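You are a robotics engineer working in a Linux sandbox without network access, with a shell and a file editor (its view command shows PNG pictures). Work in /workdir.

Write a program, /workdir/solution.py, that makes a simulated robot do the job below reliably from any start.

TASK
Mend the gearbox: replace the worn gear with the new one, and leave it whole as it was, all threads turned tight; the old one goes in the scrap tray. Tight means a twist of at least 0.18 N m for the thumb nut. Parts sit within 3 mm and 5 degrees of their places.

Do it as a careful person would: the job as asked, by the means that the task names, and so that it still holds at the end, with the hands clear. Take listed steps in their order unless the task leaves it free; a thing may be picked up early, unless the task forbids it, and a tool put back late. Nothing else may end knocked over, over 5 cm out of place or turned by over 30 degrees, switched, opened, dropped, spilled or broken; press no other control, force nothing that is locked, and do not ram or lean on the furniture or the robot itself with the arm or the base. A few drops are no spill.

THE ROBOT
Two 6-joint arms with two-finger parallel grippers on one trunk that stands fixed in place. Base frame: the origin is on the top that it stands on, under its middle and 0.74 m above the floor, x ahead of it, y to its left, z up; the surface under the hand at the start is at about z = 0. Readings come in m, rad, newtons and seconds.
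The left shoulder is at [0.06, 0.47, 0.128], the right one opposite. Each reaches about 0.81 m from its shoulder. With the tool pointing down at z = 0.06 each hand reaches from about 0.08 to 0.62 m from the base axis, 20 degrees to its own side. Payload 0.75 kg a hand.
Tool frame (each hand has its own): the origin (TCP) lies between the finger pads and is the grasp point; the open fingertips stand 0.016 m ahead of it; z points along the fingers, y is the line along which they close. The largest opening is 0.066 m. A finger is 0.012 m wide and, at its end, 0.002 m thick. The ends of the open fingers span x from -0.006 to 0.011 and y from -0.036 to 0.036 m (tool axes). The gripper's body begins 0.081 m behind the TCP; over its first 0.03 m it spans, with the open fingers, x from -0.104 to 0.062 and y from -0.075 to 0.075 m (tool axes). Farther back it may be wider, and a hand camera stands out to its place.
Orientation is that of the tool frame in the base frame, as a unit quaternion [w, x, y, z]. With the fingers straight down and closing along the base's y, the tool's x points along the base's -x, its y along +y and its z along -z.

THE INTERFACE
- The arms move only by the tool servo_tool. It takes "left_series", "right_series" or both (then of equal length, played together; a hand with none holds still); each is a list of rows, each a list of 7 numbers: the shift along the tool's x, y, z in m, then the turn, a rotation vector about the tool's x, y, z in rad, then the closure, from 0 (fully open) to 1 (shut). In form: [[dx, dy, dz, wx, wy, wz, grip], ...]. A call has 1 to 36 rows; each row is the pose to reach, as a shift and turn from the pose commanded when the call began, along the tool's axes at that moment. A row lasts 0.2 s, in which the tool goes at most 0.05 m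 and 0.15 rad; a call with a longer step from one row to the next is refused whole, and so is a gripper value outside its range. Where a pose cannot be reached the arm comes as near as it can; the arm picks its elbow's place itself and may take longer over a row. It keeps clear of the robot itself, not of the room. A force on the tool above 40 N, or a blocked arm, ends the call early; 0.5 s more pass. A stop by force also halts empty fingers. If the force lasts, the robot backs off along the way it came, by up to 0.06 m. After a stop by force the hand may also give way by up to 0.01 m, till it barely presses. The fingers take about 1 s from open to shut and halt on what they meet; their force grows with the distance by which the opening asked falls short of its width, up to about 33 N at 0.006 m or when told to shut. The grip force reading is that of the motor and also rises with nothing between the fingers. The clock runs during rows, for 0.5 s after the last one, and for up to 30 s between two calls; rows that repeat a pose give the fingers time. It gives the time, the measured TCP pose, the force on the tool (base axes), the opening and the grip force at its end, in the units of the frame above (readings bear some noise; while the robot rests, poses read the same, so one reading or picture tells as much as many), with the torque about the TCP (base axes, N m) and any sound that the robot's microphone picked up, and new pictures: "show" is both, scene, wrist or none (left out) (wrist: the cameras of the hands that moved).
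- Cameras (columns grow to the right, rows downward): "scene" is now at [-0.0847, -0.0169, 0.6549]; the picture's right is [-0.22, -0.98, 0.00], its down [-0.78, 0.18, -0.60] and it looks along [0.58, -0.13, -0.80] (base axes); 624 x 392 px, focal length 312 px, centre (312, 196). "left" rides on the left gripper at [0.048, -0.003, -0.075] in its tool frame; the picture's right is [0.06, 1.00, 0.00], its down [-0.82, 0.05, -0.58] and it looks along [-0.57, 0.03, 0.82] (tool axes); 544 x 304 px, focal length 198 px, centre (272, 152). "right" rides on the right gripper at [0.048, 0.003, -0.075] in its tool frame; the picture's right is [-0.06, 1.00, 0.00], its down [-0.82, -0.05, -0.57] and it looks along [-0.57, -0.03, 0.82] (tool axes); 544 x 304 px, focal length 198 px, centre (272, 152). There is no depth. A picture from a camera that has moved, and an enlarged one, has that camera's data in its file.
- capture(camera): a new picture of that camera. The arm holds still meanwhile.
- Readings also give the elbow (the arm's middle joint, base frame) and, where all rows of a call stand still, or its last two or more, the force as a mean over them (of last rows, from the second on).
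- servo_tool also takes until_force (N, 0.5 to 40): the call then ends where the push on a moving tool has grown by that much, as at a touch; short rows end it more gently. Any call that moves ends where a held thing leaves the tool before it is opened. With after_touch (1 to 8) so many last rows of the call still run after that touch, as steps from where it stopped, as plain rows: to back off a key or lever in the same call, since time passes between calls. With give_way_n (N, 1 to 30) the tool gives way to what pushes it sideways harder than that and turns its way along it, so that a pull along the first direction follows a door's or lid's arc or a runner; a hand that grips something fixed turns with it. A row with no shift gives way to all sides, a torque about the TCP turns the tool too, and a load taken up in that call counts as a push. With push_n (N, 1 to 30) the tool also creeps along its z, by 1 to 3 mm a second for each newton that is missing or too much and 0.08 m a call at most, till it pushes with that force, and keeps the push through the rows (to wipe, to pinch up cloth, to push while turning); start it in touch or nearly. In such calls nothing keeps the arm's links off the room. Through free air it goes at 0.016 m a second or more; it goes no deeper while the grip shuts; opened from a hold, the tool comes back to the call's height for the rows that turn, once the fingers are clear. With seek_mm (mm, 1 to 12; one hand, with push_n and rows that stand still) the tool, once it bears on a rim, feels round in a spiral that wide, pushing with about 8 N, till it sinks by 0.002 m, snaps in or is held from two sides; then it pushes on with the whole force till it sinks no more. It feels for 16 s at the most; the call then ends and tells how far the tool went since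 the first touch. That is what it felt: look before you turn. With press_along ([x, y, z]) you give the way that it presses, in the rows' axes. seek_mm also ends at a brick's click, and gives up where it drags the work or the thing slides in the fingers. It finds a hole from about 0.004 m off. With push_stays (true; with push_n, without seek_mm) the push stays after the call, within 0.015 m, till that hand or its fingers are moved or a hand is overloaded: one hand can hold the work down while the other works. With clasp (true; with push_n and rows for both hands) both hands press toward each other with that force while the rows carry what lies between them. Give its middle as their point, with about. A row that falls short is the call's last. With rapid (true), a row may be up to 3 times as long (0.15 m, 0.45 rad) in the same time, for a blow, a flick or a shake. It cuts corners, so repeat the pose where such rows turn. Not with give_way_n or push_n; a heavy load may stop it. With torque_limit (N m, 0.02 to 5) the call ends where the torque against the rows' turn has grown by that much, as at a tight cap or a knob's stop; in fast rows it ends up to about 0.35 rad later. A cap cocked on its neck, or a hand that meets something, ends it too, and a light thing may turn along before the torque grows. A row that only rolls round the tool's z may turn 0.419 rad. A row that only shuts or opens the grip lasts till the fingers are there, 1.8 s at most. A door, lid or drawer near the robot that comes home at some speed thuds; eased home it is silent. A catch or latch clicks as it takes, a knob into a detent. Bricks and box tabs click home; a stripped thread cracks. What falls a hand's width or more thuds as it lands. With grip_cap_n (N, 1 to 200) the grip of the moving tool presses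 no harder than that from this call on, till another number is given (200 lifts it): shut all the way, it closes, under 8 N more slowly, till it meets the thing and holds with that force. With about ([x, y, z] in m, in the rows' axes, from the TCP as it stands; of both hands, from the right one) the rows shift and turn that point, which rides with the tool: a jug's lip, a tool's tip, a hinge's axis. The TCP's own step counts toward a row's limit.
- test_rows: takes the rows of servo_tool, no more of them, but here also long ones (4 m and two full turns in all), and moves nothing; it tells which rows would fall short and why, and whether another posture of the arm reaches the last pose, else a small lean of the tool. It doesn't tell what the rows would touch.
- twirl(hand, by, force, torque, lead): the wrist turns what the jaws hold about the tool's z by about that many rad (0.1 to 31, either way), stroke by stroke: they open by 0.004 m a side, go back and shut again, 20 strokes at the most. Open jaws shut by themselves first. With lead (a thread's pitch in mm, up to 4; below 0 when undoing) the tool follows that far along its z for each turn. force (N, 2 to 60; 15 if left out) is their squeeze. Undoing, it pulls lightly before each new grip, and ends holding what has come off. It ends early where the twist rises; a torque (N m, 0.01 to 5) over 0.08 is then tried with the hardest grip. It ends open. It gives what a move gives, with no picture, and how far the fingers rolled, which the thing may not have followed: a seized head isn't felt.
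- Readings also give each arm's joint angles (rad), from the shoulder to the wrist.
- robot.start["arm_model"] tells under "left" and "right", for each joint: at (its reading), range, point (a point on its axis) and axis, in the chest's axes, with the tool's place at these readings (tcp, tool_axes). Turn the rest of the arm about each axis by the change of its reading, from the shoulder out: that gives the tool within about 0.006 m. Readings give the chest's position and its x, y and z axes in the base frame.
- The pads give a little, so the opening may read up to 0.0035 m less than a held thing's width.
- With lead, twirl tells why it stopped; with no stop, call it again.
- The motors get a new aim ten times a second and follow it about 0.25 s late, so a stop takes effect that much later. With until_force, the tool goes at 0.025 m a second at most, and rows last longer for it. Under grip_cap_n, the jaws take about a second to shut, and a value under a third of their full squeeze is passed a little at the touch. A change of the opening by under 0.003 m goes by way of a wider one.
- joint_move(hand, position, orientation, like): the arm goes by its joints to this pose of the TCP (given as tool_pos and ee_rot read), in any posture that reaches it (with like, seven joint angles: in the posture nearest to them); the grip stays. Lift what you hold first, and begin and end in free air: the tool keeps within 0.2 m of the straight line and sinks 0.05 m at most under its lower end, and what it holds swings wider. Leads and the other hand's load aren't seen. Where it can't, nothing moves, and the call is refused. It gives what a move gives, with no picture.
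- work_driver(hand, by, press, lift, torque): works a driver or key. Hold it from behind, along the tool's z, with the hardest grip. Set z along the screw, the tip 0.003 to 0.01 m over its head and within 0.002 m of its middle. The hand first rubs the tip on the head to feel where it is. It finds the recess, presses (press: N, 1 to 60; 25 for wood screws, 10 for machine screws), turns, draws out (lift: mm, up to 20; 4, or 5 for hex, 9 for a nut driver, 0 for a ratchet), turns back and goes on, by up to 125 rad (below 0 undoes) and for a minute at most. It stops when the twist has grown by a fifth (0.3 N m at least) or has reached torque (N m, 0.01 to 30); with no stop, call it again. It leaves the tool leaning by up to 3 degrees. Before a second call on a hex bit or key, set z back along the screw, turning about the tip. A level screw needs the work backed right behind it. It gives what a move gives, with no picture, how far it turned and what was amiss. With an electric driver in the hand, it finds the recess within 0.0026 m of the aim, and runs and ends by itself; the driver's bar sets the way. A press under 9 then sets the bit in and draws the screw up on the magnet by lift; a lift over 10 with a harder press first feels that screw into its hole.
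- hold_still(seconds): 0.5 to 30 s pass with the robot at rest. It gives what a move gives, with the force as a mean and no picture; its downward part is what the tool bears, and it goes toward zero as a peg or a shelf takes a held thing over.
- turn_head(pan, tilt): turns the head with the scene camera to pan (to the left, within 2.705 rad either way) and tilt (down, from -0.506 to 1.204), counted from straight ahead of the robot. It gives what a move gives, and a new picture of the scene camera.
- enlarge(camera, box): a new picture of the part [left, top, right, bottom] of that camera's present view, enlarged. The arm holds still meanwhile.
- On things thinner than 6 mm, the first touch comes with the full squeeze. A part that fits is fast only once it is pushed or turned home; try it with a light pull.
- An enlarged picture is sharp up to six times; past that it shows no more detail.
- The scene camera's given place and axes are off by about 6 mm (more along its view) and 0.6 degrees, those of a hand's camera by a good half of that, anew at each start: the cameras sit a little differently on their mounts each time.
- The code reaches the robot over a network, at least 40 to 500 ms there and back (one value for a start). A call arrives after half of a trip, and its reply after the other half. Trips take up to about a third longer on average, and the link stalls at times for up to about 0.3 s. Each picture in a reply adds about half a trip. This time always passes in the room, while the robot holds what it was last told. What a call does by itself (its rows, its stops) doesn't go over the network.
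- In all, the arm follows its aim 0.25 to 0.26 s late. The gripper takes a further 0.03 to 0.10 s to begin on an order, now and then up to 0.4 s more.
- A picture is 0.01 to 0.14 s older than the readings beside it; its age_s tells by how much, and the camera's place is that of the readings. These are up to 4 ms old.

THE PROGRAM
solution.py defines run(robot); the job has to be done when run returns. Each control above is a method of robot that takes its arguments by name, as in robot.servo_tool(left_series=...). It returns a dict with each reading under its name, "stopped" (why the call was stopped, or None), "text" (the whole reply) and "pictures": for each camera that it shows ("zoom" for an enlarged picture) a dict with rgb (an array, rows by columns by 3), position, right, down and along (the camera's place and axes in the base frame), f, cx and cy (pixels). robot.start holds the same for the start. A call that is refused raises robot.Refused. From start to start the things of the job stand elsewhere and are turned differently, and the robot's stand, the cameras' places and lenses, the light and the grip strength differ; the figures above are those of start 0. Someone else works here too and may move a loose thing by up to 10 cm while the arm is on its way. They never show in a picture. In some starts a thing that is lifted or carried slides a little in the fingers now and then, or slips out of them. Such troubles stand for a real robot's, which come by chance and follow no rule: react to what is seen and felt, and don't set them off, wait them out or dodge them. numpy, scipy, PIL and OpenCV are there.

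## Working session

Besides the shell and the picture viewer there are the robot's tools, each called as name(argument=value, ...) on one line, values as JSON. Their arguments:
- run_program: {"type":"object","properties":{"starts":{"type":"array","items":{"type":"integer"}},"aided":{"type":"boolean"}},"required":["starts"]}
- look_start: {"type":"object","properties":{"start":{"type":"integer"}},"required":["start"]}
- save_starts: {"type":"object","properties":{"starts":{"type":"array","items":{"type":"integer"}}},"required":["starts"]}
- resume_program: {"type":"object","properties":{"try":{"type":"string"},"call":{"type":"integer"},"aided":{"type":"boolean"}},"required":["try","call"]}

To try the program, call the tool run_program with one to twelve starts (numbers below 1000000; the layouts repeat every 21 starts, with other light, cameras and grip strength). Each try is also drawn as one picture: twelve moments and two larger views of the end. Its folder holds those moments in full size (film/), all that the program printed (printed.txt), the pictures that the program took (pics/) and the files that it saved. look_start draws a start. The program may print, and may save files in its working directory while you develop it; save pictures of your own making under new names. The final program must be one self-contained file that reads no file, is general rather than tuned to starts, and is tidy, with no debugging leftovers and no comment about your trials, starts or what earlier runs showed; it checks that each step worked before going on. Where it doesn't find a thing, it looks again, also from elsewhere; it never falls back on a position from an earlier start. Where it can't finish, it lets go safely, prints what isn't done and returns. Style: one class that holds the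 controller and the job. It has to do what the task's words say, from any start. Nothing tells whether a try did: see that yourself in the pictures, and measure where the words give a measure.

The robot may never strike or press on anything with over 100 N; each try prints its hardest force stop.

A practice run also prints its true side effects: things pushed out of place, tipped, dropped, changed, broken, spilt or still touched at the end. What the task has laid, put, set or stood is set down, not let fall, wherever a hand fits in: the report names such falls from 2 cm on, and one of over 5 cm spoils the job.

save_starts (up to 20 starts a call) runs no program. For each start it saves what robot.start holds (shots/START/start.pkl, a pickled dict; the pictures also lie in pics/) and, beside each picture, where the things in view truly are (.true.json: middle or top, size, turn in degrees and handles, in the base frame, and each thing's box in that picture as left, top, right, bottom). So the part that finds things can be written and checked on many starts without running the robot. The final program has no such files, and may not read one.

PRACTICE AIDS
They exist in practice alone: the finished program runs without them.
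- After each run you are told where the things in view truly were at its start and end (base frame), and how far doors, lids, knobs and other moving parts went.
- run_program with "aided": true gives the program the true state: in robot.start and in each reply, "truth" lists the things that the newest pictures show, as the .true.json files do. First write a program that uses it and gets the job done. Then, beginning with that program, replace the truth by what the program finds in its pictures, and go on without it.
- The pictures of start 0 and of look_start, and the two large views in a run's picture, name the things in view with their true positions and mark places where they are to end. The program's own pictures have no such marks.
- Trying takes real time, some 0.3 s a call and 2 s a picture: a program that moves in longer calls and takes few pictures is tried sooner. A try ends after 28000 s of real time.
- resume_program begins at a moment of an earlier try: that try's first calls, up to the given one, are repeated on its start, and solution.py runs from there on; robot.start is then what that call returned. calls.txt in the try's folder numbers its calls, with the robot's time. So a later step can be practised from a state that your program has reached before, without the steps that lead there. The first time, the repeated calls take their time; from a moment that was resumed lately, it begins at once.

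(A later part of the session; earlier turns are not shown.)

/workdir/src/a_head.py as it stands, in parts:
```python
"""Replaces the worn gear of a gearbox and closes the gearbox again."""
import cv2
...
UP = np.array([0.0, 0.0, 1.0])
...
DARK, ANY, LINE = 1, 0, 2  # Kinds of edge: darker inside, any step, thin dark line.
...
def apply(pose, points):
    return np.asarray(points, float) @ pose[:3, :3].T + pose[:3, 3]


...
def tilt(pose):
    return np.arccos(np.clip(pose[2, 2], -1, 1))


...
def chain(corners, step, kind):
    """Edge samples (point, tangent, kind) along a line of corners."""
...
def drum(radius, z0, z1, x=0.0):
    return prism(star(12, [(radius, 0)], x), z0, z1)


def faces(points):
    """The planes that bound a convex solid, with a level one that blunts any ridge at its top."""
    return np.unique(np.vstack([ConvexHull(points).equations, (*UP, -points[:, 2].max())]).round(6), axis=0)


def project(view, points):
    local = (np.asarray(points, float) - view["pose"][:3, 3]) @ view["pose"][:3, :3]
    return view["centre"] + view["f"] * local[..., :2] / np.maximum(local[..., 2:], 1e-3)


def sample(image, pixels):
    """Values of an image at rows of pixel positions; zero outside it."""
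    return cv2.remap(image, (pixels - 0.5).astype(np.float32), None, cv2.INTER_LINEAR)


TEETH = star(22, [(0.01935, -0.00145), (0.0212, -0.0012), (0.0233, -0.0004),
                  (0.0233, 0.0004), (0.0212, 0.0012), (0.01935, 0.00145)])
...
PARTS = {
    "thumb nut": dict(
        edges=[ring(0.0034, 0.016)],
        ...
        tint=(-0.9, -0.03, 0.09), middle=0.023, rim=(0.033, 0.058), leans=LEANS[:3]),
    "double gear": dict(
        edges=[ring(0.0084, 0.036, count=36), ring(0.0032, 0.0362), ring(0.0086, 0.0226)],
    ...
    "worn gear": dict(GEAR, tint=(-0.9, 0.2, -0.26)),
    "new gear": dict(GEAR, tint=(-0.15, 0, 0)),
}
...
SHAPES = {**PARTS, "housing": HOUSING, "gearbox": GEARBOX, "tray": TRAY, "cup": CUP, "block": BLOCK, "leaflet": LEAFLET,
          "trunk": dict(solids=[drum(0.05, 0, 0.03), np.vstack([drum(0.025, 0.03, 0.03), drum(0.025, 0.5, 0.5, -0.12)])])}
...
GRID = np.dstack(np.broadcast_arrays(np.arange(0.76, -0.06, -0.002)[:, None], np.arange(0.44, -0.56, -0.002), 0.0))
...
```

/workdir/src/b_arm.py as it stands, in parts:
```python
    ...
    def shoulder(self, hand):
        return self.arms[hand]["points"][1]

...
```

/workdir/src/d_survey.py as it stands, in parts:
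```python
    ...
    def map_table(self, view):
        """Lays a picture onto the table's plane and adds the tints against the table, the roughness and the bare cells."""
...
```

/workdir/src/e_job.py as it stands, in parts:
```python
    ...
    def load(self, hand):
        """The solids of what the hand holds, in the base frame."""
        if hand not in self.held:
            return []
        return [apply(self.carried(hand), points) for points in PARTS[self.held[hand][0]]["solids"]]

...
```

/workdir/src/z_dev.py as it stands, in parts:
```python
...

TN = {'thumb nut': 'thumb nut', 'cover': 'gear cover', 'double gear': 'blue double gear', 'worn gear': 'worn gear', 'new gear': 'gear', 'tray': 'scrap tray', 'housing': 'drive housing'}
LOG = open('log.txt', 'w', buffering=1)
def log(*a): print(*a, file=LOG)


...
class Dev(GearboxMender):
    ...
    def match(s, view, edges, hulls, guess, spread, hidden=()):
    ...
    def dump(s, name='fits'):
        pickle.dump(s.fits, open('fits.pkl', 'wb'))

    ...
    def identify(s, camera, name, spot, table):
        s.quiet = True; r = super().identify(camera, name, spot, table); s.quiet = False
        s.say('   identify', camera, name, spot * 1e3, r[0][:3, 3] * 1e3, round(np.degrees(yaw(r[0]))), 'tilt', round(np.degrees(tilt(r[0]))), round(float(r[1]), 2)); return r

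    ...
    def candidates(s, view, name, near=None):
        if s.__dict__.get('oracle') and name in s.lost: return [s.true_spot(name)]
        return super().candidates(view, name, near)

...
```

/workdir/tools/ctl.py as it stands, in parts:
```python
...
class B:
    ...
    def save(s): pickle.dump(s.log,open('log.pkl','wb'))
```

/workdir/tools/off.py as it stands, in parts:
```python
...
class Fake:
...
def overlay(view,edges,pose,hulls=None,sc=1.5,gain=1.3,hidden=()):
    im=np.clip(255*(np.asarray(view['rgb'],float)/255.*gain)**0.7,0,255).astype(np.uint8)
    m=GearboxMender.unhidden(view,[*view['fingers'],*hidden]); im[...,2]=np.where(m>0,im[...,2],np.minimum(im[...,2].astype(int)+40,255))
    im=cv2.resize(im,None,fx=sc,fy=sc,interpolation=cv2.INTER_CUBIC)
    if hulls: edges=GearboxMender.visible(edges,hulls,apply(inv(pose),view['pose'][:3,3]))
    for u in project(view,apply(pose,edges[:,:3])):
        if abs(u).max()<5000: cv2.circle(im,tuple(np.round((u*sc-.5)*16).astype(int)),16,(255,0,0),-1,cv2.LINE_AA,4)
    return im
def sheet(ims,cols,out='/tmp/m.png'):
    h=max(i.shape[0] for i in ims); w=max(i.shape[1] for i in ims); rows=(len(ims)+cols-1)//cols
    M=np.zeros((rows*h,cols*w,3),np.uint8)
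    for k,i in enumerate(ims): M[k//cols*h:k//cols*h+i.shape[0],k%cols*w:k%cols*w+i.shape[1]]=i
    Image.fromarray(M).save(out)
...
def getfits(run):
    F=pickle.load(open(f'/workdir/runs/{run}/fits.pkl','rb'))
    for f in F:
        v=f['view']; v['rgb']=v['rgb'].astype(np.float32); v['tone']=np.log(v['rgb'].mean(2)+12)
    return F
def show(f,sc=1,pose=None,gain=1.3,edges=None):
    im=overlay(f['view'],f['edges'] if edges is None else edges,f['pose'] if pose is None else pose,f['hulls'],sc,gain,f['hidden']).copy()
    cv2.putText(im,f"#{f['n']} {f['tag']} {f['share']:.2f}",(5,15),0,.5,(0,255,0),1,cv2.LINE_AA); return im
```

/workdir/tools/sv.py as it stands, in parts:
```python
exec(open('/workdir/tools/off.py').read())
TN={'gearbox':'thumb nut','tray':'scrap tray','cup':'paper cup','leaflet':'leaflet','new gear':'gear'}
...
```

View /tmp/m.png

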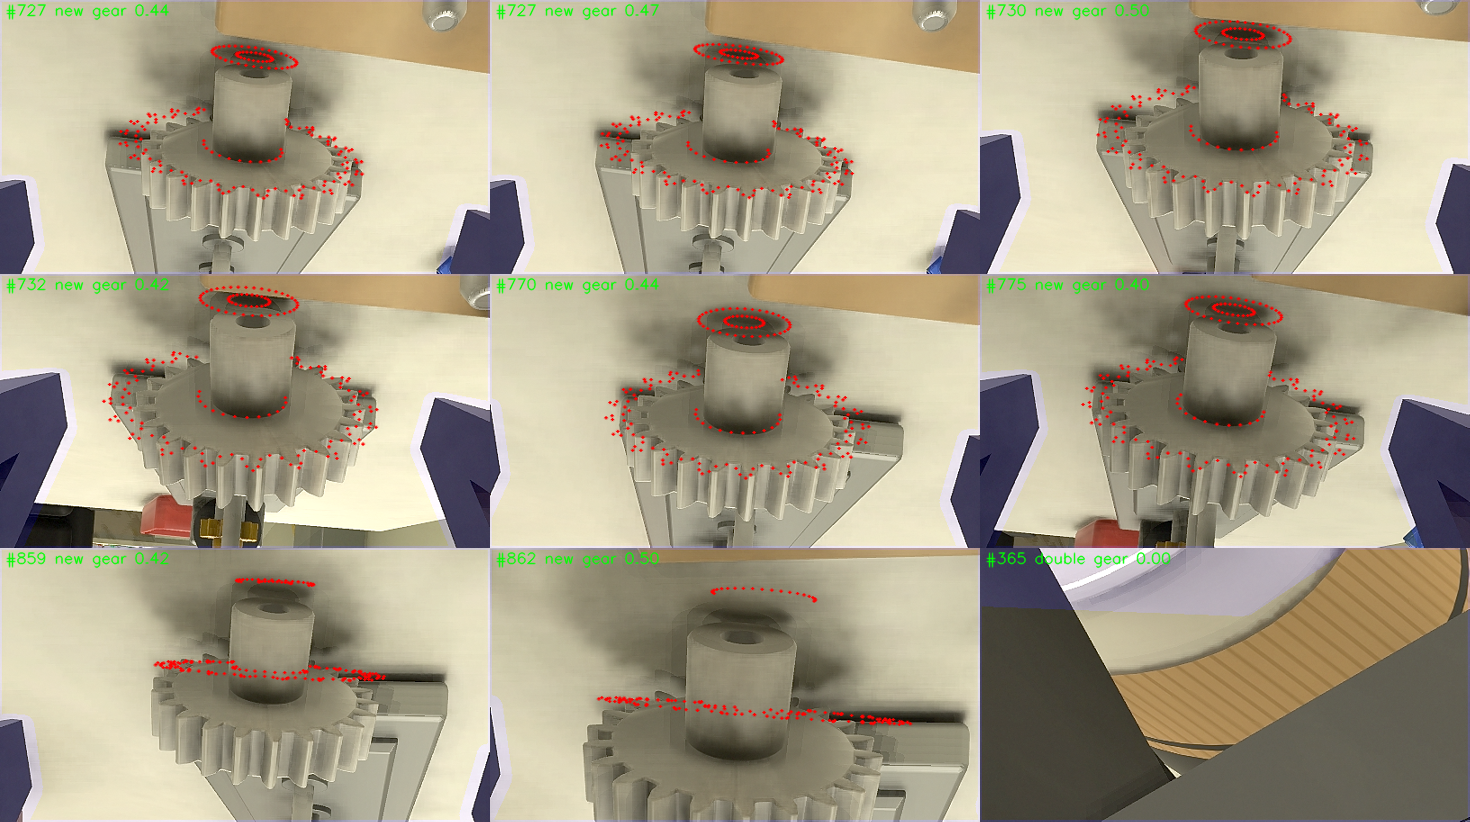

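```bash
cd /workdir; cat > tools/cs.py <<'E'
"""offline harness for the recorded cases of lost parts"""
exec(open('/workdir/tools/off.py').read())
Fake.Refused=KeyError
TN = {'thumb nut': 'thumb nut', 'cover': 'gear cover', 'double gear': 'blue double gear', 'worn gear': 'worn gear', 'new gear': 'gear'}
class Off(GearboxMender):
    def __init__(s,f):
        c=s.case=pickle.load(open(f,'rb')); s.__dict__.update(c['state']); s.random=np.random.default_rng(0); s.reading=c.get('reading',{})
        s.hulls={name: [faces(points) for points in shape["solids"]] for name, shape in SHAPES.items()}
        v=dict(c['view']); v['rgb']=v['rgb'].astype(np.float32); v['tone']=np.log(v['rgb'].mean(2)+12); s.view=v
        h,w=v['tone'].shape; k=s.k=3 if c['camera']!='scene' else 6
        s.big=cv2.resize(v['rgb'],None,fx=k,fy=k,interpolation=cv2.INTER_CUBIC)
        for jpg,f,cx,cy in c['tiles']:
            im=cv2.imdecode(jpg,1).astype(np.float32); z=v['f']*k/f
            M=np.array([[z,0,k*v['centre'][0]-z*cx+.5*z-.5],[0,z,k*v['centre'][1]-z*cy+.5*z-.5]])
            m=cv2.warpAffine(np.ones(im.shape[:2],np.float32),M,(w*k,h*k),flags=cv2.INTER_NEAREST)>0
            s.big[m]=cv2.warpAffine(im,M,(w*k,h*k),flags=cv2.INTER_LINEAR,borderMode=cv2.BORDER_REPLICATE)[m]
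        s.name=c['name']; T=c['truth']; s.true=T.get(TN[s.name]); h=T['drive housing']
        s.d=(apply(s.place['housing'],(-0.0415,0,0))-(*h['centre'][:2],0))*(1,1,0)
        s.tc=np.array(s.true['centre'])+s.d if s.true else None
    def look(s,camera,points=None):
        lens=s.view; size=np.array(lens['tone'].shape[::-1])
        if points is None: return lens
        pixels=np.clip(project(lens,points),0,size); half=size/2*np.clip((np.ptp(pixels,axis=0)/size).max(),1/6,1)
        middle=np.clip((pixels.min(0)+pixels.max(0))/2,half,size-half); z=size[0]/2/half[0]; o=middle-half; a=z/s.k
        src=s.big if a>.8 else cv2.GaussianBlur(s.big,(0,0),.4/a)
        rgb=cv2.warpAffine(src,np.array([[a,0,-o[0]*z+.5*a-.5],[0,a,-o[1]*z+.5*a-.5]]),tuple(size),flags=cv2.INTER_LINEAR,borderMode=cv2.BORDER_REPLICATE)
        return dict(rgb=rgb,f=lens['f']*z,centre=(lens['centre']-o)*z,pose=lens['pose'],fingers=lens['fingers'],tone=np.log(np.maximum(rgb.mean(2),0)+12))
def cases(run='030'):
    out=[];last=None
    for f in sorted(glob.glob(f'/workdir/runs/{run}_*/case_*.pkl')):
        c=pickle.load(open(f,'rb')); t=c['truth'].get(TN[c['name']]); key=(f.split('/')[3],c['name'],c['camera'],tuple(np.round(t['centre'],2)) if t else None)
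        if key not in [o[1] for o in out]: out.append((f,key))
    return [o[0] for o in out]
def tag(f): return f.split('/')[3][9:]+':'+f[-8:-4]
def label(im,t):
    im=np.ascontiguousarray(im); cv2.putText(im,t,(4,14),0,.45,(0,255,0),1,cv2.LINE_AA); return im
def gam(rgb): return np.clip(255*(np.maximum(np.asarray(rgb,float),0)/255.*1.3)**0.7,0,255).astype(np.uint8)
E
cat > /tmp/v.py <<'E'
exec(open('/workdir/tools/cs.py').read())
ims=[]
for f in cases():
    s=Off(f)
    if s.case['camera']=='scene' : continue
    im=gam(cv2.resize(s.big,None,fx=.22,fy=.22,interpolation=cv2.INTER_AREA))
    if s.tc is not None:
        u=project(s.view,s.tc)*.66
        if abs(u).max()<3000: cv2.circle(im,tuple(u.astype(int)),18,(255,0,0),1)
    ims.append(label(im,tag(f)+' '+s.name+' %d'%(s.true['tilt'] if s.true else -1)))
print(len(ims)); sheet(ims[:20],4); sheet(ims[20:],4,'/tmp/m2.png')
E
python3 /tmp/v.py
```

```text
33
```

View /tmp/m.png

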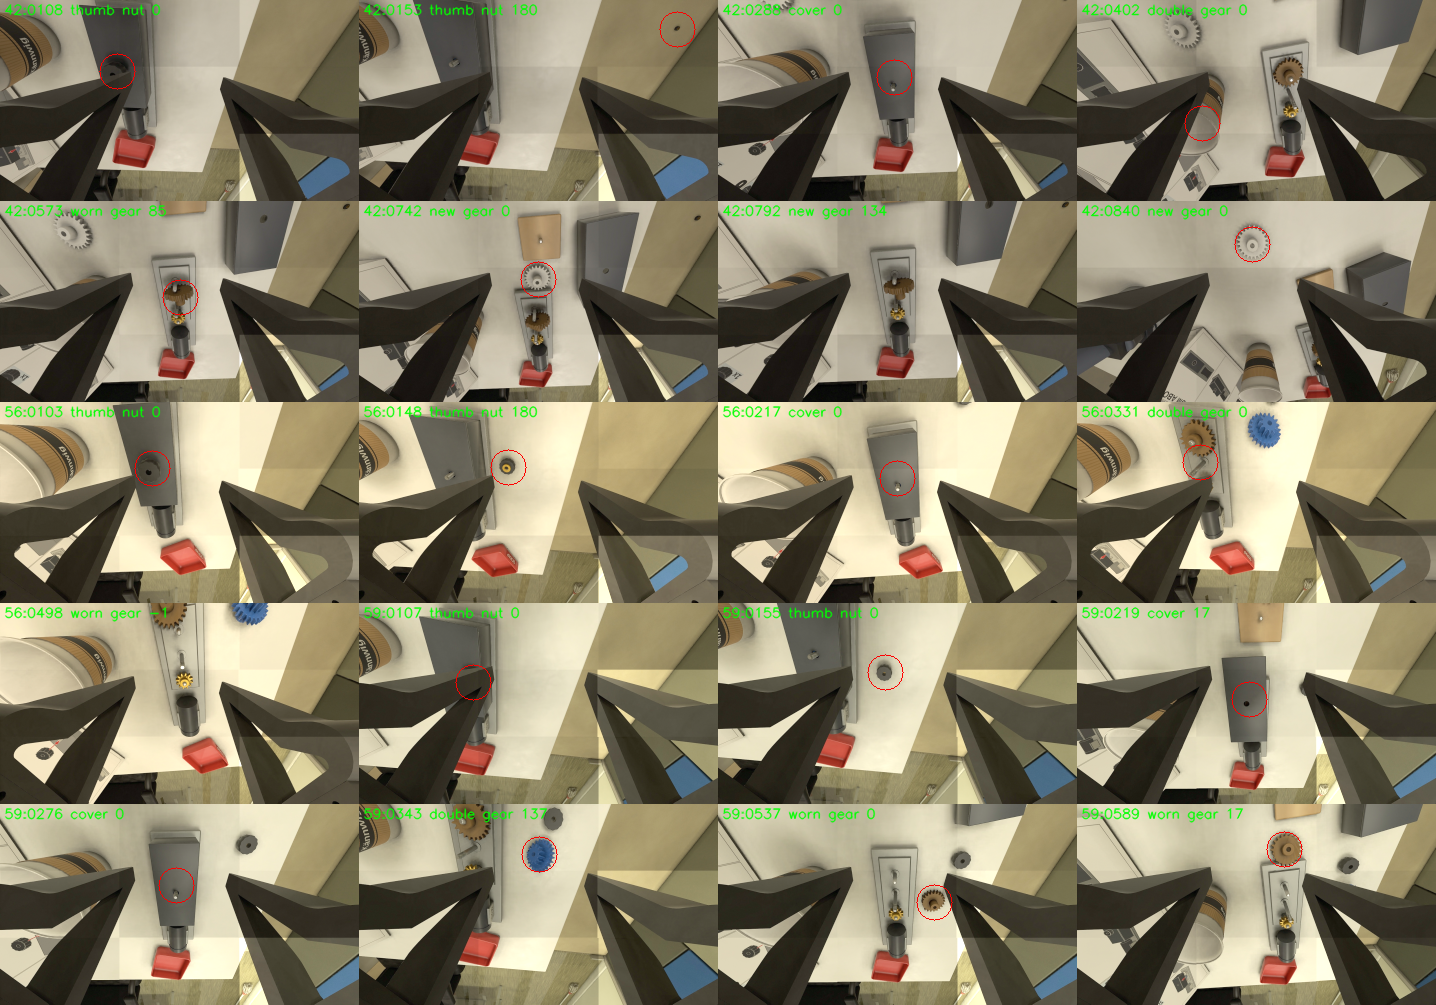

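View /tmp/m2.png

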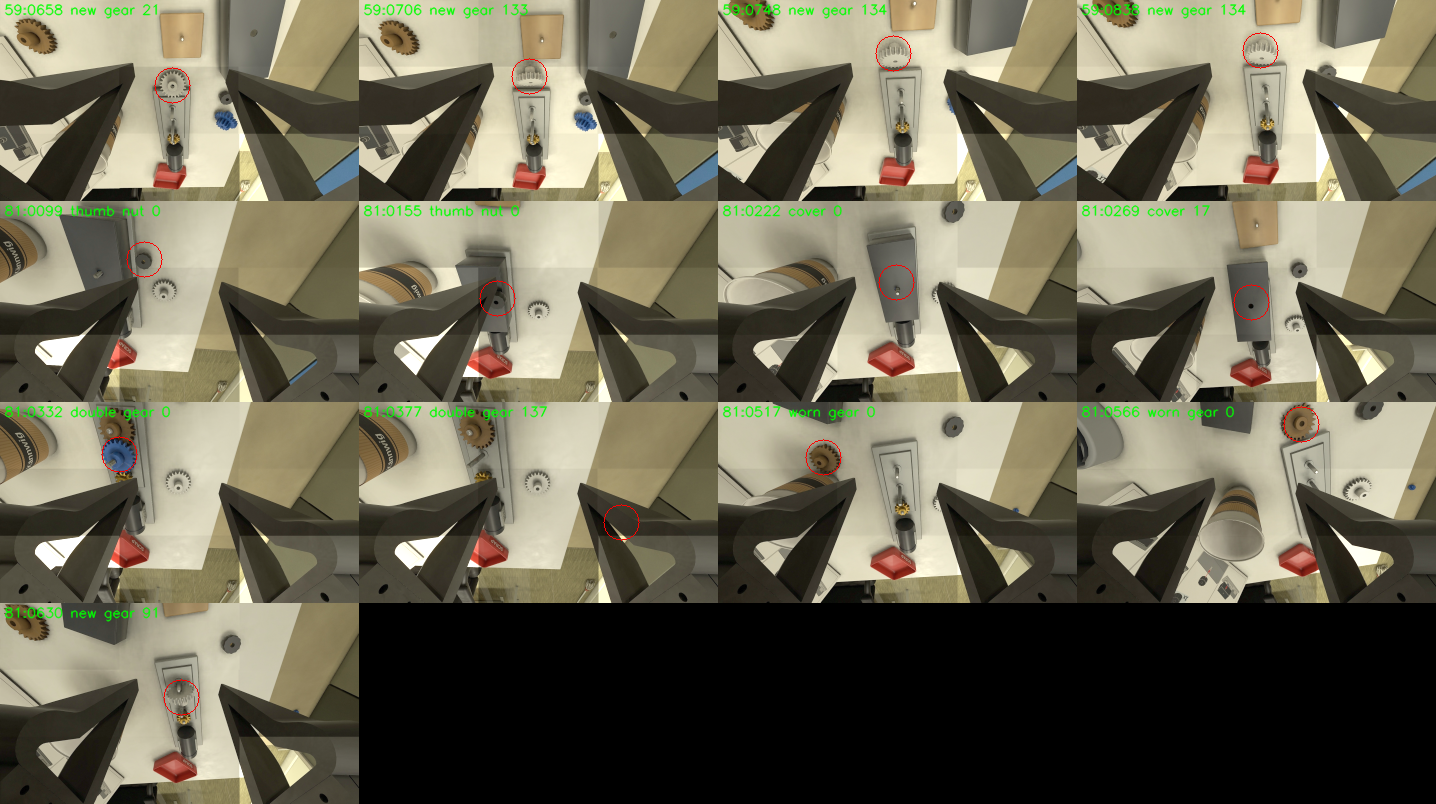

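```bash
cd /workdir; cat > /tmp/c1.py <<'E'
exec(open('/workdir/tools/cs.py').read())
import os
if not os.path.exists('/tmp/cases.pkl'): pickle.dump(cases(),open('/tmp/cases.pkl','wb'))
CS=pickle.load(open('/tmp/cases.pkl','rb'))
for f in CS:
    s=Off(f); s.place.pop(s.name,None)
    try: t=s.map_table(s.view)
    except RuntimeError as e: print(tag(f),e); continue
    c=list(s.candidates(t,s.name,s.case['near']))
    d=[round(norm((x-s.tc)[:2])*1e3) for x in c] if s.tc is not None else None
    print(tag(f),s.case['camera'],s.name,'tilt',s.true and s.true['tilt'],(s.tc*1e3).round() if s.true else None,d)
E
python3 /tmp/c1.py
```

```text
42:0108 left thumb nut tilt 0 [391.  52.  72.] [45, 35, 57, 34]
42:0122 scene thumb nut tilt 0 [391.  52.  72.] [88, 189, 389, 433]
42:0153 left thumb nut tilt 180 [1043.  810. -732.] [960, 961, 960, 962]
42:0167 scene thumb nut tilt 180 [1043.  810. -732.] [1186, 1008, 1345, 1427]
42:0288 left cover tilt 0 [391.  53.  35.] [45, 2]
42:0302 scene cover tilt 0 [391.  53.  35.] [46, 77]
42:0402 left double gear tilt 0 [ 297. -112.   18.] []
42:0416 scene double gear tilt 0 [ 297. -112.   18.] [2]
42:0573 left worn gear tilt 85 [382.  70.  41.] [119, 12, 237, 221]
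42:0587 scene worn gear tilt 85 [382.  70.  41.] []
42:0742 left new gear tilt 0 [328. 130.  13.] [12, 71, 96, 103]
42:0756 scene new gear tilt 0 [328. 130.  13.] [6, 259, 223, 42]
42:0792 left new gear tilt 134 [224. 152.  14.] [127, 123, 168, 84]
42:0806 scene new gear tilt 134 [224. 152.  14.] [6, 277, 233, 289]
42:0840 left new gear tilt 0 [153. 207.  13.] [8]
42:0854 scene new gear tilt 0 [153. 207.  13.] [10, 345, 298, 298]
56:0103 left thumb nut tilt 0 [355.  91.  72.] [33, 23, 49, 35]
56:0117 scene thumb nut tilt 0 [355.  91.  72.] [620, 629, 607, 625]
56:0148 left thumb nut tilt 180 [400. 137.   8.] [56, 41, 10, 72]
56:0162 scene thumb nut tilt 180 [400. 137.   8.] [683, 659, 666, 674]
56:0217 left cover tilt 0 [351.  93.  35.] [42, 4]
56:0231 scene cover tilt 0 [351.  93.  35.] [47, 613, 77]
56:0331 left double gear tilt 0 [352.  94.  36.] [99]
56:0345 scene double gear tilt 0 [352.  94.  36.] [105]
56:0498 left worn gear tilt None None None
56:0512 scene worn gear tilt None None None
59:0107 left thumb nut tilt 0 [396.  67.  66.] [58, 43, 68, 65]
59:0121 scene thumb nut tilt 0 [396.  67.  66.] [602, 606, 615, 439]
59:0155 left thumb nut tilt 0 [463.  87.   8.] [2, 65, 78, 91]
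59:0169 scene thumb nut tilt 0 [463.  87.   8.] [633, 3, 638, 642]
59:0219 left cover tilt 17 [348.  84.  43.] [40, 2]
59:0233 scene cover tilt 17 [348.  84.  43.] [49, 66]
59:0276 left cover tilt 0 [385.  48.  35.] [49, 7]
59:0290 scene cover tilt 0 [385.  48.  35.] [574, 64, 59, 420]
59:0343 left double gear tilt 137 [449. 119.  18.] [6]
59:0357 scene double gear tilt 137 [449. 119.  18.] [4]
59:0537 left worn gear tilt 0 [454.  78.  13.] [6, 177, 171, 135]
59:0551 scene worn gear tilt 0 [454.  78.  13.] [10, 481, 451, 420]
59:0589 left worn gear tilt 17 [321. 115.  19.] [3]
59:0603 scene worn gear tilt 17 [321. 115.  19.] [9, 546, 525, 499]
59:0658 left new gear tilt 21 [325. 111.  20.] [20, 89, 112, 103]
59:0672 scene new gear tilt 21 [325. 111.  20.] [15, 385, 166, 85]
59:0706 left new gear tilt 133 [310. 122.  15.] [16, 78, 98, 35]
59:0720 scene new gear tilt 133 [310. 122.  15.] [5, 41, 377, 152]
59:0748 left new gear tilt 134 [307. 114.  14.] [10, 38, 30, 52]
59:0762 scene new gear tilt 134 [307. 114.  14.] [9, 37, 370, 161]
59:0838 left new gear tilt 134 [312. 114.  14.] [6, 35, 35]
59:0852 scene new gear tilt 134 [312. 114.  14.] [7, 39, 375, 160]
81:0099 left thumb nut tilt 0 [385. 125.   8.] [2, 41, 21, 59]
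81:0113 scene thumb nut tilt 0 [385. 125.   8.] [239, 105, 202, 446]
81:0155 left thumb nut tilt 0 [358. 112.  66.] [59, 59, 47, 66]
81:0169 scene thumb nut tilt 0 [358. 112.  66.] [647, 646, 654, 659]
81:0222 left cover tilt 0 [353.  83.  35.] [47, 5]
81:0236 scene cover tilt 0 [353.  83.  35.] [49]
81:0269 left cover tilt 17 [318. 119.  43.] [41, 4]
81:0283 scene cover tilt 17 [318. 119.  43.] [45, 64]
81:0332 left double gear tilt 0 [352.  84.  36.] [22]
81:0346 scene double gear tilt 0 [352.  84.  36.] []
81:0377 left double gear tilt 137 [1598.  249. -722.] []
81:0391 scene double gear tilt 137 [1598.  249. -722.] []
81:0517 left worn gear tilt 0 [226.  46.  13.] [3, 353, 357, 332]
81:0531 scene worn gear tilt 0 [226.  46.  13.] [3]
81:0566 left worn gear tilt 0 [280. 149.  13.] [7]
81:0580 scene worn gear tilt 0 [280. 149.  13.] [6]
81:0630 left new gear tilt 91 [343.  99.  41.] [58, 60, 33, 107]
81:0644 scene new gear tilt 91 [343.  99.  41.] [149, 207, 234, 194]
```

```bash
cd /workdir; cat > /tmp/c2.py <<'E'
exec(open('/workdir/tools/cs.py').read())
ims=[]
for k in sys.argv[1:]:
    f=f'/workdir/runs/030_start{k.split(":")[0]}/case_{k.split(":")[1]}.pkl'; s=Off(f)
    v=s.look('x',drum(.035,-.02,.02)+s.tc); im=cv2.resize(gam(v['rgb']),(480,280))
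    ims.append(label(im,tag(f)+' '+s.name+' %d'%s.true['tilt']))
sheet(ims,3)
E
python3 /tmp/c2.py 59:0343 59:0357 42:0573 42:0587 81:0630 81:0644 56:0148 56:0162 81:0099 81:0155 81:0169 59:0121
```

```text
(no output)
```

View /tmp/m.png

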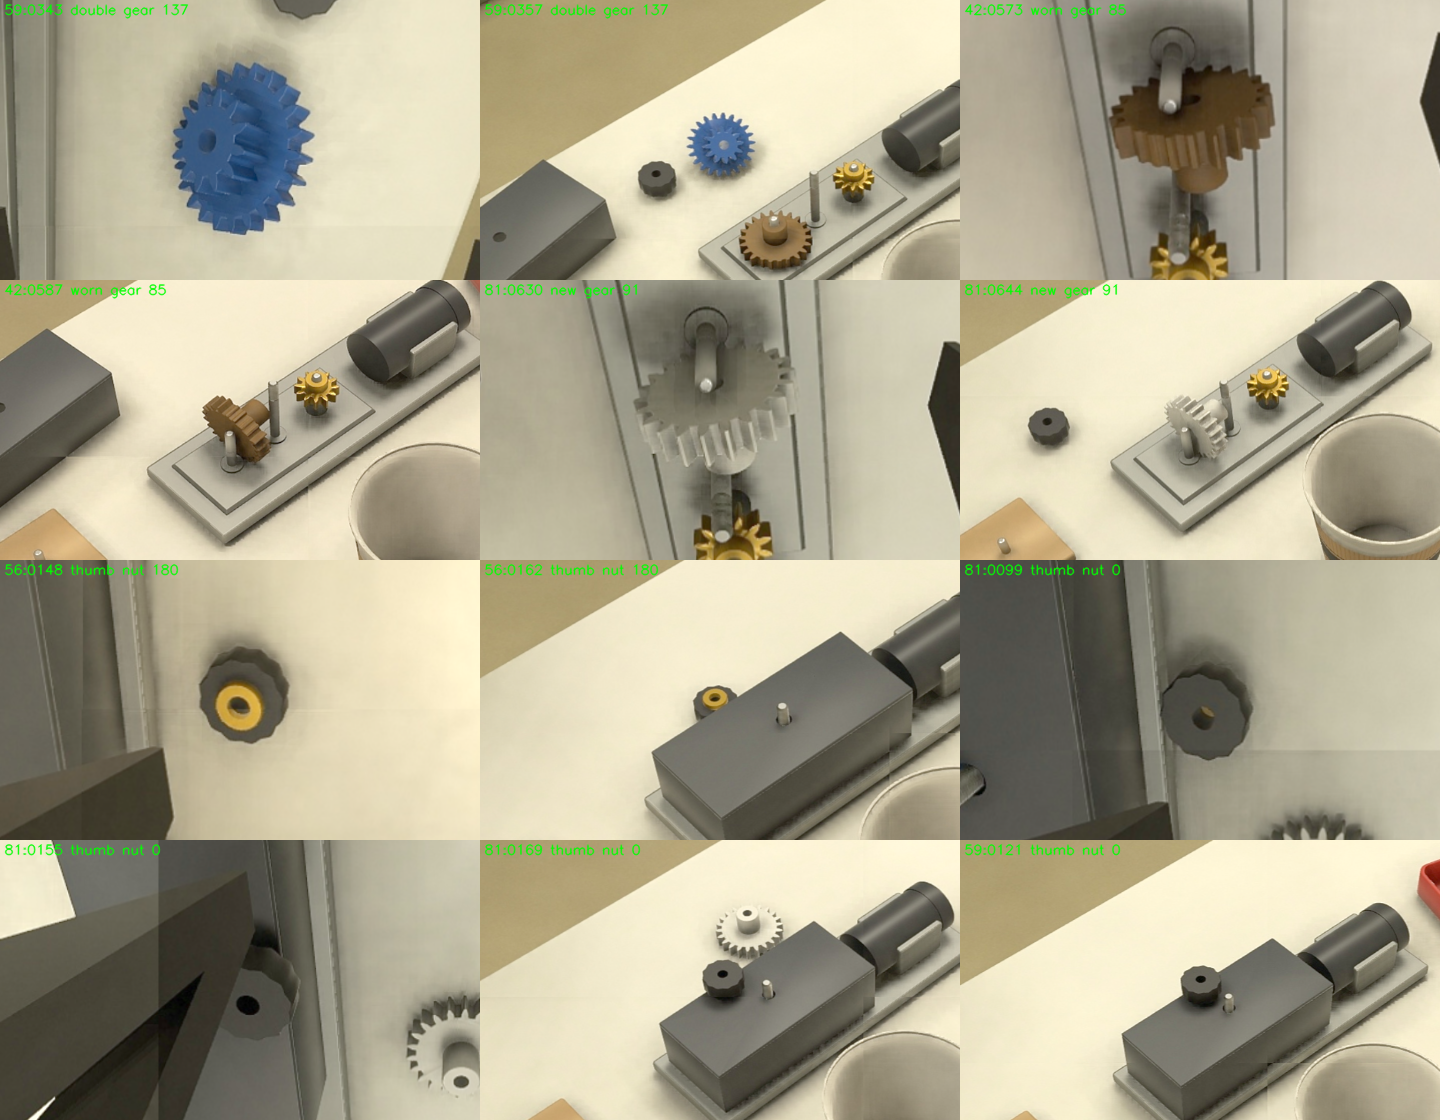

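```bash
cd /workdir; cp -r src /tmp/src_v3; cat > /tmp/c3.py <<'E'
exec(open('/workdir/tools/cs.py').read())
F=getfits('030_start59'); s=Off('/workdir/runs/030_start59/case_0706.pkl')
def side(name,eye):
    shape=SHAPES[name]; across=np.cross(UP,eye)/norm(np.cross(UP,eye))
    edges=shape['edges']+shape['teeth']+shape['under']
    for pts in shape['solids']:
        r=norm(pts[0,:2])-0.0002
        edges+=[chain([sg*r*across+z*UP for z in pts[:2,2]],0.0008,ANY) for sg in (-1,1)]
    if MODE&1: edges+=[chain([(x,y,0),(x,y,0.01)],0.004,ANY) for x,y in TEETH[2::6]+TEETH[3::6]]
    hulls=[faces(p*(0.9,0.9,1)) for p in shape['solids']]
    return np.vstack(edges),hulls
ims=[]
for MODE in (0,1):
  for n in (727,770,812,859):
    f=[f for f in F if f['n']==n][0]
    e,h=side('new gear',apply(inv(f['guess']),f['view']['pose'][:3,3]))
    res=[s.match(f['view'],e,h,f['guess'],np.multiply(f['spread'],w)) for w in (1,1,1.1,1.6)]
    print(MODE,n,[(((p-f['guess'])[:3,3]*1e3).round(1),round(sh,2)) for p,sh in res])
    p,sh=max(res,key=lambda r:r[1]); ims.append(show(dict(f,edges=e,hulls=h,pose=p,share=sh),.68))
sheet(ims,4)
E
python3 /tmp/c3.py
```

```text
0 727 [(array([-3.3,  5.5,  2.3]), np.float64(0.42)), (array([ 1.2, -0. , -1.1]), np.float64(0.48)), (array([-19.3,  16.3,  11.8]), np.float64(0.4)), (array([ 8.4, -1.7, -2.3]), np.float64(0.27))]
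0 770 [(array([0. , 2.2, 0. ]), np.float64(0.59)), (array([-3.5,  4.9, -1.5]), np.float64(0.47)), (array([-5.6,  7. ,  1. ]), np.float64(0.42)), (array([-6.4,  8.3,  1.2]), np.float64(0.41))]
0 812 [(array([-1.6,  1.4, -2.6]), np.float64(0.42)), (array([0.2, 0.8, 0.1]), np.float64(0.56)), (array([-5.7,  7.4,  1. ]), np.float64(0.4)), (array([-0.2,  1.2,  0.4]), np.float64(0.56))]
0 859 [(array([ 0.7,  1.8, -2.1]), np.float64(0.55)), (array([-1.9,  5.1, -3.2]), np.float64(0.39)), (array([ 0.2,  2.5, -1.7]), np.float64(0.55)), (array([-2.8,  7.8, -2.6]), np.float64(0.45))]
1 727 [(array([ 4.1, -1.1, -0.5]), np.float64(0.44)), (array([ 4.5, -1.4, -0.6]), np.float64(0.42)), (array([ 4.4, -1.3, -0.8]), np.float64(0.48)), (array([0.2, 1.3, 0. ]), np.float64(0.51))]
1 770 [(array([-9.1, 11.2,  3.5]), np.float64(0.38)), (array([ 0.1,  2.1, -0.1]), np.float64(0.59)), (array([-0.1,  2.2,  0.1]), np.float64(0.6)), (array([-0.9,  2.7,  0.4]), np.float64(0.55))]
1 812 [(array([ 0.2,  0.6, -0. ]), np.float64(0.55)), (array([0.3, 0.7, 0.6]), np.float64(0.53)), (array([-1.2,  1.8,  1.2]), np.float64(0.48)), (array([-1.6,  1.5, -2.6]), np.float64(0.45))]
1 859 [(array([-0.1,  3.1, -1.3]), np.float64(0.59)), (array([ 0. ,  3. , -1.4]), np.float64(0.59)), (array([ 0. ,  2.7, -1.5]), np.float64(0.54)), (array([-0.7,  3.6, -0.8]), np.float64(0.53))]
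```

View /tmp/m.png

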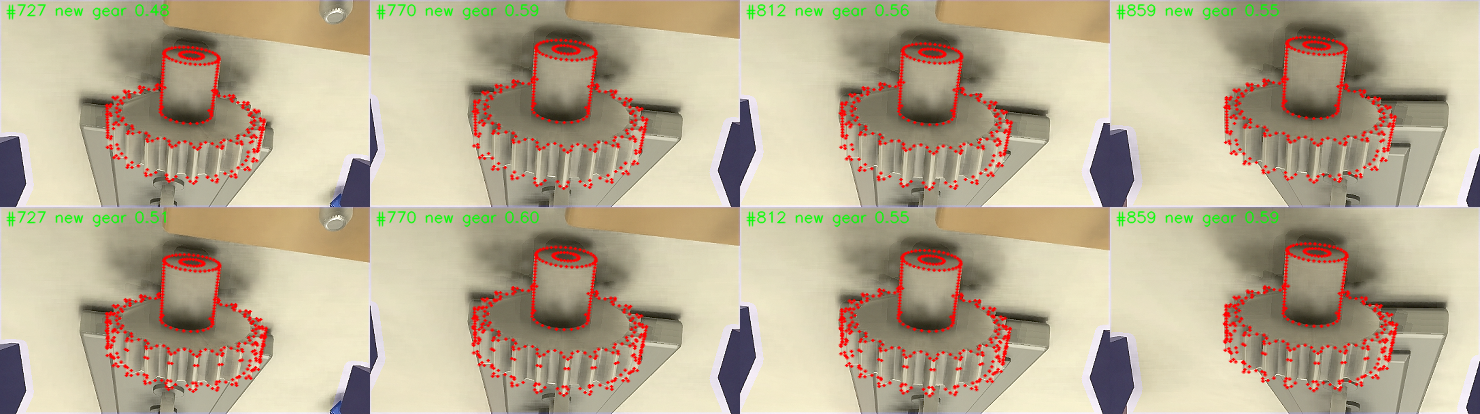

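```bash
cd /workdir; cat > /tmp/c4.py <<'E'
exec(open('/workdir/tools/cs.py').read())
ims=[]
for k in ('42:0756','56:0345','59:0603','81:0580'):
    f=f'/workdir/runs/030_start{k.split(":")[0]}/case_{k.split(":")[1]}.pkl'; s=Off(f)
    t=s.map_table(s.view); im=gam(sample(s.view['rgb'],project(s.view,GRID)))
    im[...,2]=np.where(t['top']>0,im[...,2],255)
    for h in s.HANDS:
        c=((GRID[0,0]-s.shoulder(h))[:2]/.002).astype(int)
        for r in (.24,.56): cv2.circle(im,(int(c[1]),int(c[0])),int(r/.002),(0,160,0),1)
    ims.append(label(cv2.resize(im,None,fx=1.3,fy=1.3),k))
sheet(ims,2)
E
python3 /tmp/c4.py
```

```text
(no output)
```

View /tmp/m.png

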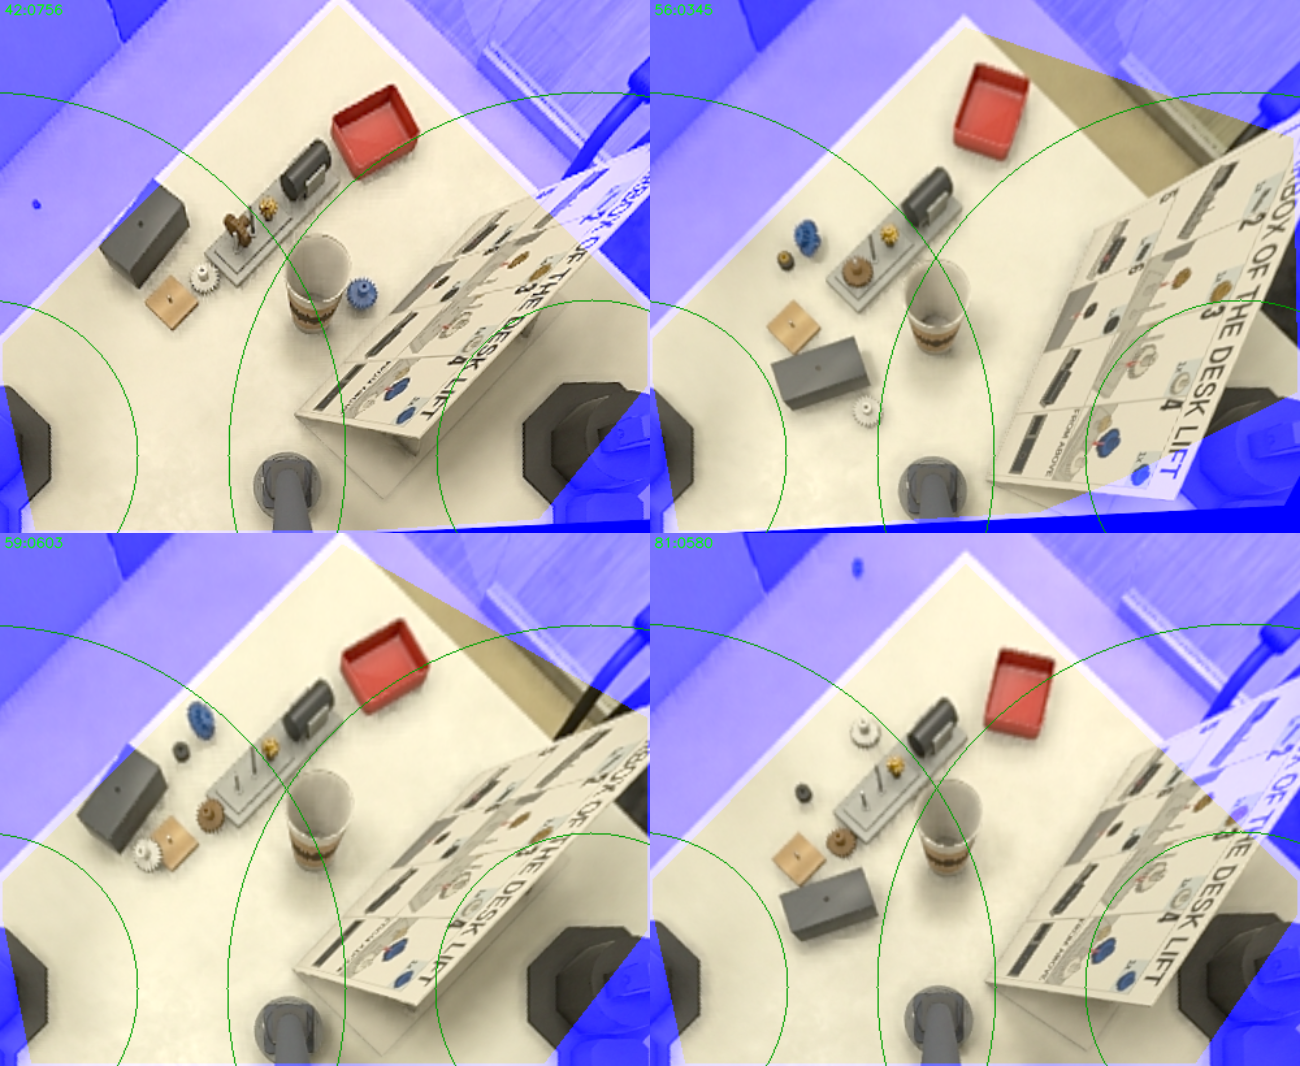

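```bash
cd /workdir; cat > /tmp/c5.py <<'E'
exec(open('/workdir/tools/cs.py').read())
MODE=int(sys.argv[1])
def match_shape(self, view, name, guess, spread, hidden=()):
    shape=SHAPES[name]; eye=apply(inv(guess), view["pose"][:3, 3])-shape['middle']*UP; eye/=norm(eye)
    edges=shape["under"] if eye[2]<0 else shape["edges"] + shape.get("teeth", []); hulls=self.hulls[name]
    if MODE and eye[2]<0.5:
        across=np.cross(UP,eye)/norm(np.cross(UP,eye))
        edges=shape['edges']+shape['teeth']+shape['under'] if MODE==1 else list(edges)
        for pts in shape['solids']:
            r=norm(pts[0,:2])-0.0002
            edges=edges+[chain([sg*r*across+z*UP for z in pts[:2,2]],0.0008,ANY) for sg in (-1,1)]
        if MODE==1: hulls=[faces(p*(0.9,0.9,1)) for p in shape['solids']]
    r=self.match(view, np.vstack(edges), hulls, guess, spread, hidden); self.log.append((r[1],r[0],np.vstack(edges),hulls,view,eye[2])); return r
Off.match_shape=match_shape
ims=[]
for k in '59:0343 59:0357 42:0573 42:0587 81:0630 81:0644 59:0706 59:0720 42:0806 56:0148'.split():
    f=f'/workdir/runs/030_start{k.split(":")[0]}/case_{k.split(":")[1]}.pkl'; s=Off(f); s.log=[]; s.place.pop(s.name,None)
    t=s.map_table(s.view); SHAPES[s.name]['leans']=(0,0.3,np.pi,2.35,np.pi/2,0.8)
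    spot=s.tc*(1,1,0)+(0.004,-0.003,0.016*(s.tc[2]>.03)); t0=time.time()
    p,sh=s.identify('x',s.name,spot,t); L=sorted(s.log,key=lambda r:-r[0])
    wrong=[l for l in L if abs(np.degrees(tilt(l[1]))-s.true['tilt'])>15]
    print(k,s.case['camera'],s.name,s.true['tilt'],'->',round(np.degrees(tilt(p))),round(sh,2),((apply(p,(0,0,.018 if 'dou' in s.name else .013 if 'gear' in s.name else .008))-s.tc)*1e3).round(),'raw',round(L[0][0],2),round(np.degrees(tilt(L[0][1]))),'cos',round(L[0][5],2),'wrong',wrong and round(wrong[0][0],2),len(L),round(time.time()-t0),flush=True)
    l=[l for l in L if np.allclose(l[1],p)][0]; ims.append(label(cv2.resize(overlay(l[4],l[2],l[1],l[3],1),(300,180)),k))
sheet(ims,5,f'/tmp/m{MODE}.png')
E
(OMP_NUM_THREADS=1 python3 /tmp/c5.py 0 > /tmp/o0 & OMP_NUM_THREADS=1 python3 /tmp/c5.py 1 > /tmp/o1; wait); cat /tmp/o0; echo; cat /tmp/o1
```

```text
59:0343 left double gear 137 -> 137 0.54 [3. 0. 3.] raw 0.67 137 cos -0.83 wrong 0.53 37 35
59:0357 scene double gear 137 -> 136 0.73 [-6. -1.  2.] raw 0.81 136 cos -0.99 wrong 0.41 21 15
42:0573 left worn gear 85 -> 85 0.61 [-1. -1. -0.] raw 1.0 95 cos -0.03 wrong 0.38 37 35
42:0587 scene worn gear 85 -> 0 0.35 [  4.   3. -15.] raw 0.73 90 cos -0.08 wrong 0.61 37 32
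81:0630 left new gear 91 -> 88 0.5 [-13.  10.   2.] raw 0.82 93 cos -0.03 wrong 0.4 37 37
81:0644 scene new gear 91 -> 0 0.33 [ 4.  4. -9.] raw 0.72 90 cos 0.12 wrong 0.59 37 36
59:0706 left new gear 133 -> 133 0.56 [-1.  2.  1.] raw 1.0 119 cos -0.33 wrong 0.51 37 34
59:0720 scene new gear 133 -> 133 0.43 [-6.  0. -0.] raw 0.88 110 cos -0.4 wrong 0.88 37 38
42:0806 scene new gear 134 -> 134 0.7 [ 1. -5. -0.] raw 0.83 134 cos -0.48 wrong 0.51 21 15
56:0148 left thumb nut 180 -> 1 0.72 [-2. -2. -6.] raw 0.72 1 cos 0.92 wrong 0.72 4 1

59:0343 left double gear 137 -> 42 0.41 [ 3. -0.  2.] raw 0.54 42 cos 0.7 wrong 0.54 37 36
59:0357 scene double gear 137 -> 43 0.6 [-7. -1.  2.] raw 0.68 43 cos 0.99 wrong 0.68 37 35
42:0573 left worn gear 85 -> 85 0.42 [-1. -1. -2.] raw 0.57 96 cos -0.03 wrong 0.43 37 35
42:0587 scene worn gear 85 -> 0 0.35 [  4.   3. -15.] raw 0.49 91 cos -0.08 wrong 0.47 37 38
81:0630 left new gear 91 -> 86 0.32 [-10.   9.  -7.] raw 0.54 92 cos -0.03 wrong 0.37 37 40
81:0644 scene new gear 91 -> 0 0.33 [  6.   4. -11.] raw 0.5 91 cos -0.31 wrong 0.38 37 37
59:0706 left new gear 133 -> 133 0.4 [-0.  1. -2.] raw 0.63 133 cos -0.47 wrong 0.42 37 37
59:0720 scene new gear 133 -> 133 0.36 [-5.  0. -1.] raw 0.62 133 cos -0.36 wrong 0.39 37 34
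42:0806 scene new gear 134 -> 134 0.55 [ 2. -5. -2.] raw 0.68 134 cos -0.74 wrong 0.55 37 36
56:0148 left thumb nut 180 -> 1 0.72 [-2. -2. -6.] raw 0.72 1 cos 0.92 wrong 0.72 4 2
```

```bash
cd /workdir; sed -i 's/^MODE=int(sys.argv\[1\])/MODE=int(sys.argv[1])\nfor n in ("double gear","worn gear","new gear"): PARTS[n]["under"]=[PARTS[n]["under"][0],ring(0.0032,0,count=48)]/' /tmp/c5.py; sed -i 's/if MODE and eye\[2\]<0.5:/if MODE and (eye[2]<0.6 if MODE==1 else -0.85<eye[2]<0.6):/' /tmp/c5.py; (OMP_NUM_THREADS=1 python3 /tmp/c5.py 0 > /tmp/o0 & OMP_NUM_THREADS=1 python3 /tmp/c5.py 2 > /tmp/o1; wait); cat /tmp/o0; echo; cat /tmp/o1; python3 -c "
from PIL import Image
a,b=Image.open('/tmp/m0.png'),Image.open('/tmp/m2.png'); M=Image.new('RGB',(a.width,a.height*2)); M.paste(a,(0,0)); M.paste(b,(0,a.height)); M.save('/tmp/m.png')"
```

```text
59:0343 left double gear 137 -> 136 0.54 [3. 0. 3.] raw 0.66 136 cos -0.81 wrong 0.54 37 34
59:0357 scene double gear 137 -> 136 0.77 [-6. -1.  2.] raw 0.85 136 cos -0.99 wrong 0.41 21 16
42:0573 left worn gear 85 -> 86 0.62 [-1. -1. -0.] raw 1.0 95 cos -0.03 wrong 0.45 37 37
42:0587 scene worn gear 85 -> 0 0.35 [  4.   3. -15.] raw 0.72 90 cos -0.08 wrong 0.68 37 39
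81:0630 left new gear 91 -> 115 0.32 [16.  2. -6.] raw 0.85 93 cos -0.03 wrong 0.42 37 38
81:0644 scene new gear 91 -> 91 0.36 [ 2. -1. -7.] raw 0.69 79 cos -0.31 wrong 0.57 37 37
59:0706 left new gear 133 -> 133 0.57 [-1.  2.  1.] raw 1.0 119 cos -0.33 wrong 0.55 37 35
59:0720 scene new gear 133 -> 133 0.45 [-6.  0. -0.] raw 0.91 110 cos -0.4 wrong 0.91 37 35
42:0806 scene new gear 134 -> 134 0.73 [ 1. -5. -1.] raw 0.86 134 cos -0.58 wrong 0.66 21 15
56:0148 left thumb nut 180 -> 1 0.72 [-2. -2. -6.] raw 0.72 1 cos 0.92 wrong 0.72 4 1

59:0343 left double gear 137 -> 136 0.5 [3. 0. 3.] raw 0.63 136 cos -0.7 wrong 0.54 37 38
59:0357 scene double gear 137 -> 136 0.78 [-6. -1.  2.] raw 0.86 136 cos -0.99 wrong 0.42 21 14
42:0573 left worn gear 85 -> 85 0.62 [-1. -0.  1.] raw 0.72 85 cos -0.56 wrong 0.41 37 34
42:0587 scene worn gear 85 -> 110 0.4 [ 5. -3. -7.] raw 0.71 91 cos -0.08 wrong 0.66 37 42
81:0630 left new gear 91 -> 178 0.31 [ 19. -21.   3.] raw 0.68 93 cos -0.03 wrong 0.39 37 39
81:0644 scene new gear 91 -> 28 0.34 [-1. -0. -4.] raw 0.61 122 cos -0.24 wrong 0.61 37 36
59:0706 left new gear 133 -> 133 0.53 [-1.  2.  1.] raw 0.84 119 cos -0.33 wrong 0.43 37 36
59:0720 scene new gear 133 -> 133 0.46 [-6.  0.  0.] raw 0.74 133 cos -0.93 wrong 0.52 37 33
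42:0806 scene new gear 134 -> 134 0.71 [ 1. -5.  1.] raw 0.84 134 cos -0.93 wrong 0.66 21 16
56:0148 left thumb nut 180 -> 1 0.72 [-2. -2. -6.] raw 0.72 1 cos 0.92 wrong 0.72 4 1
```

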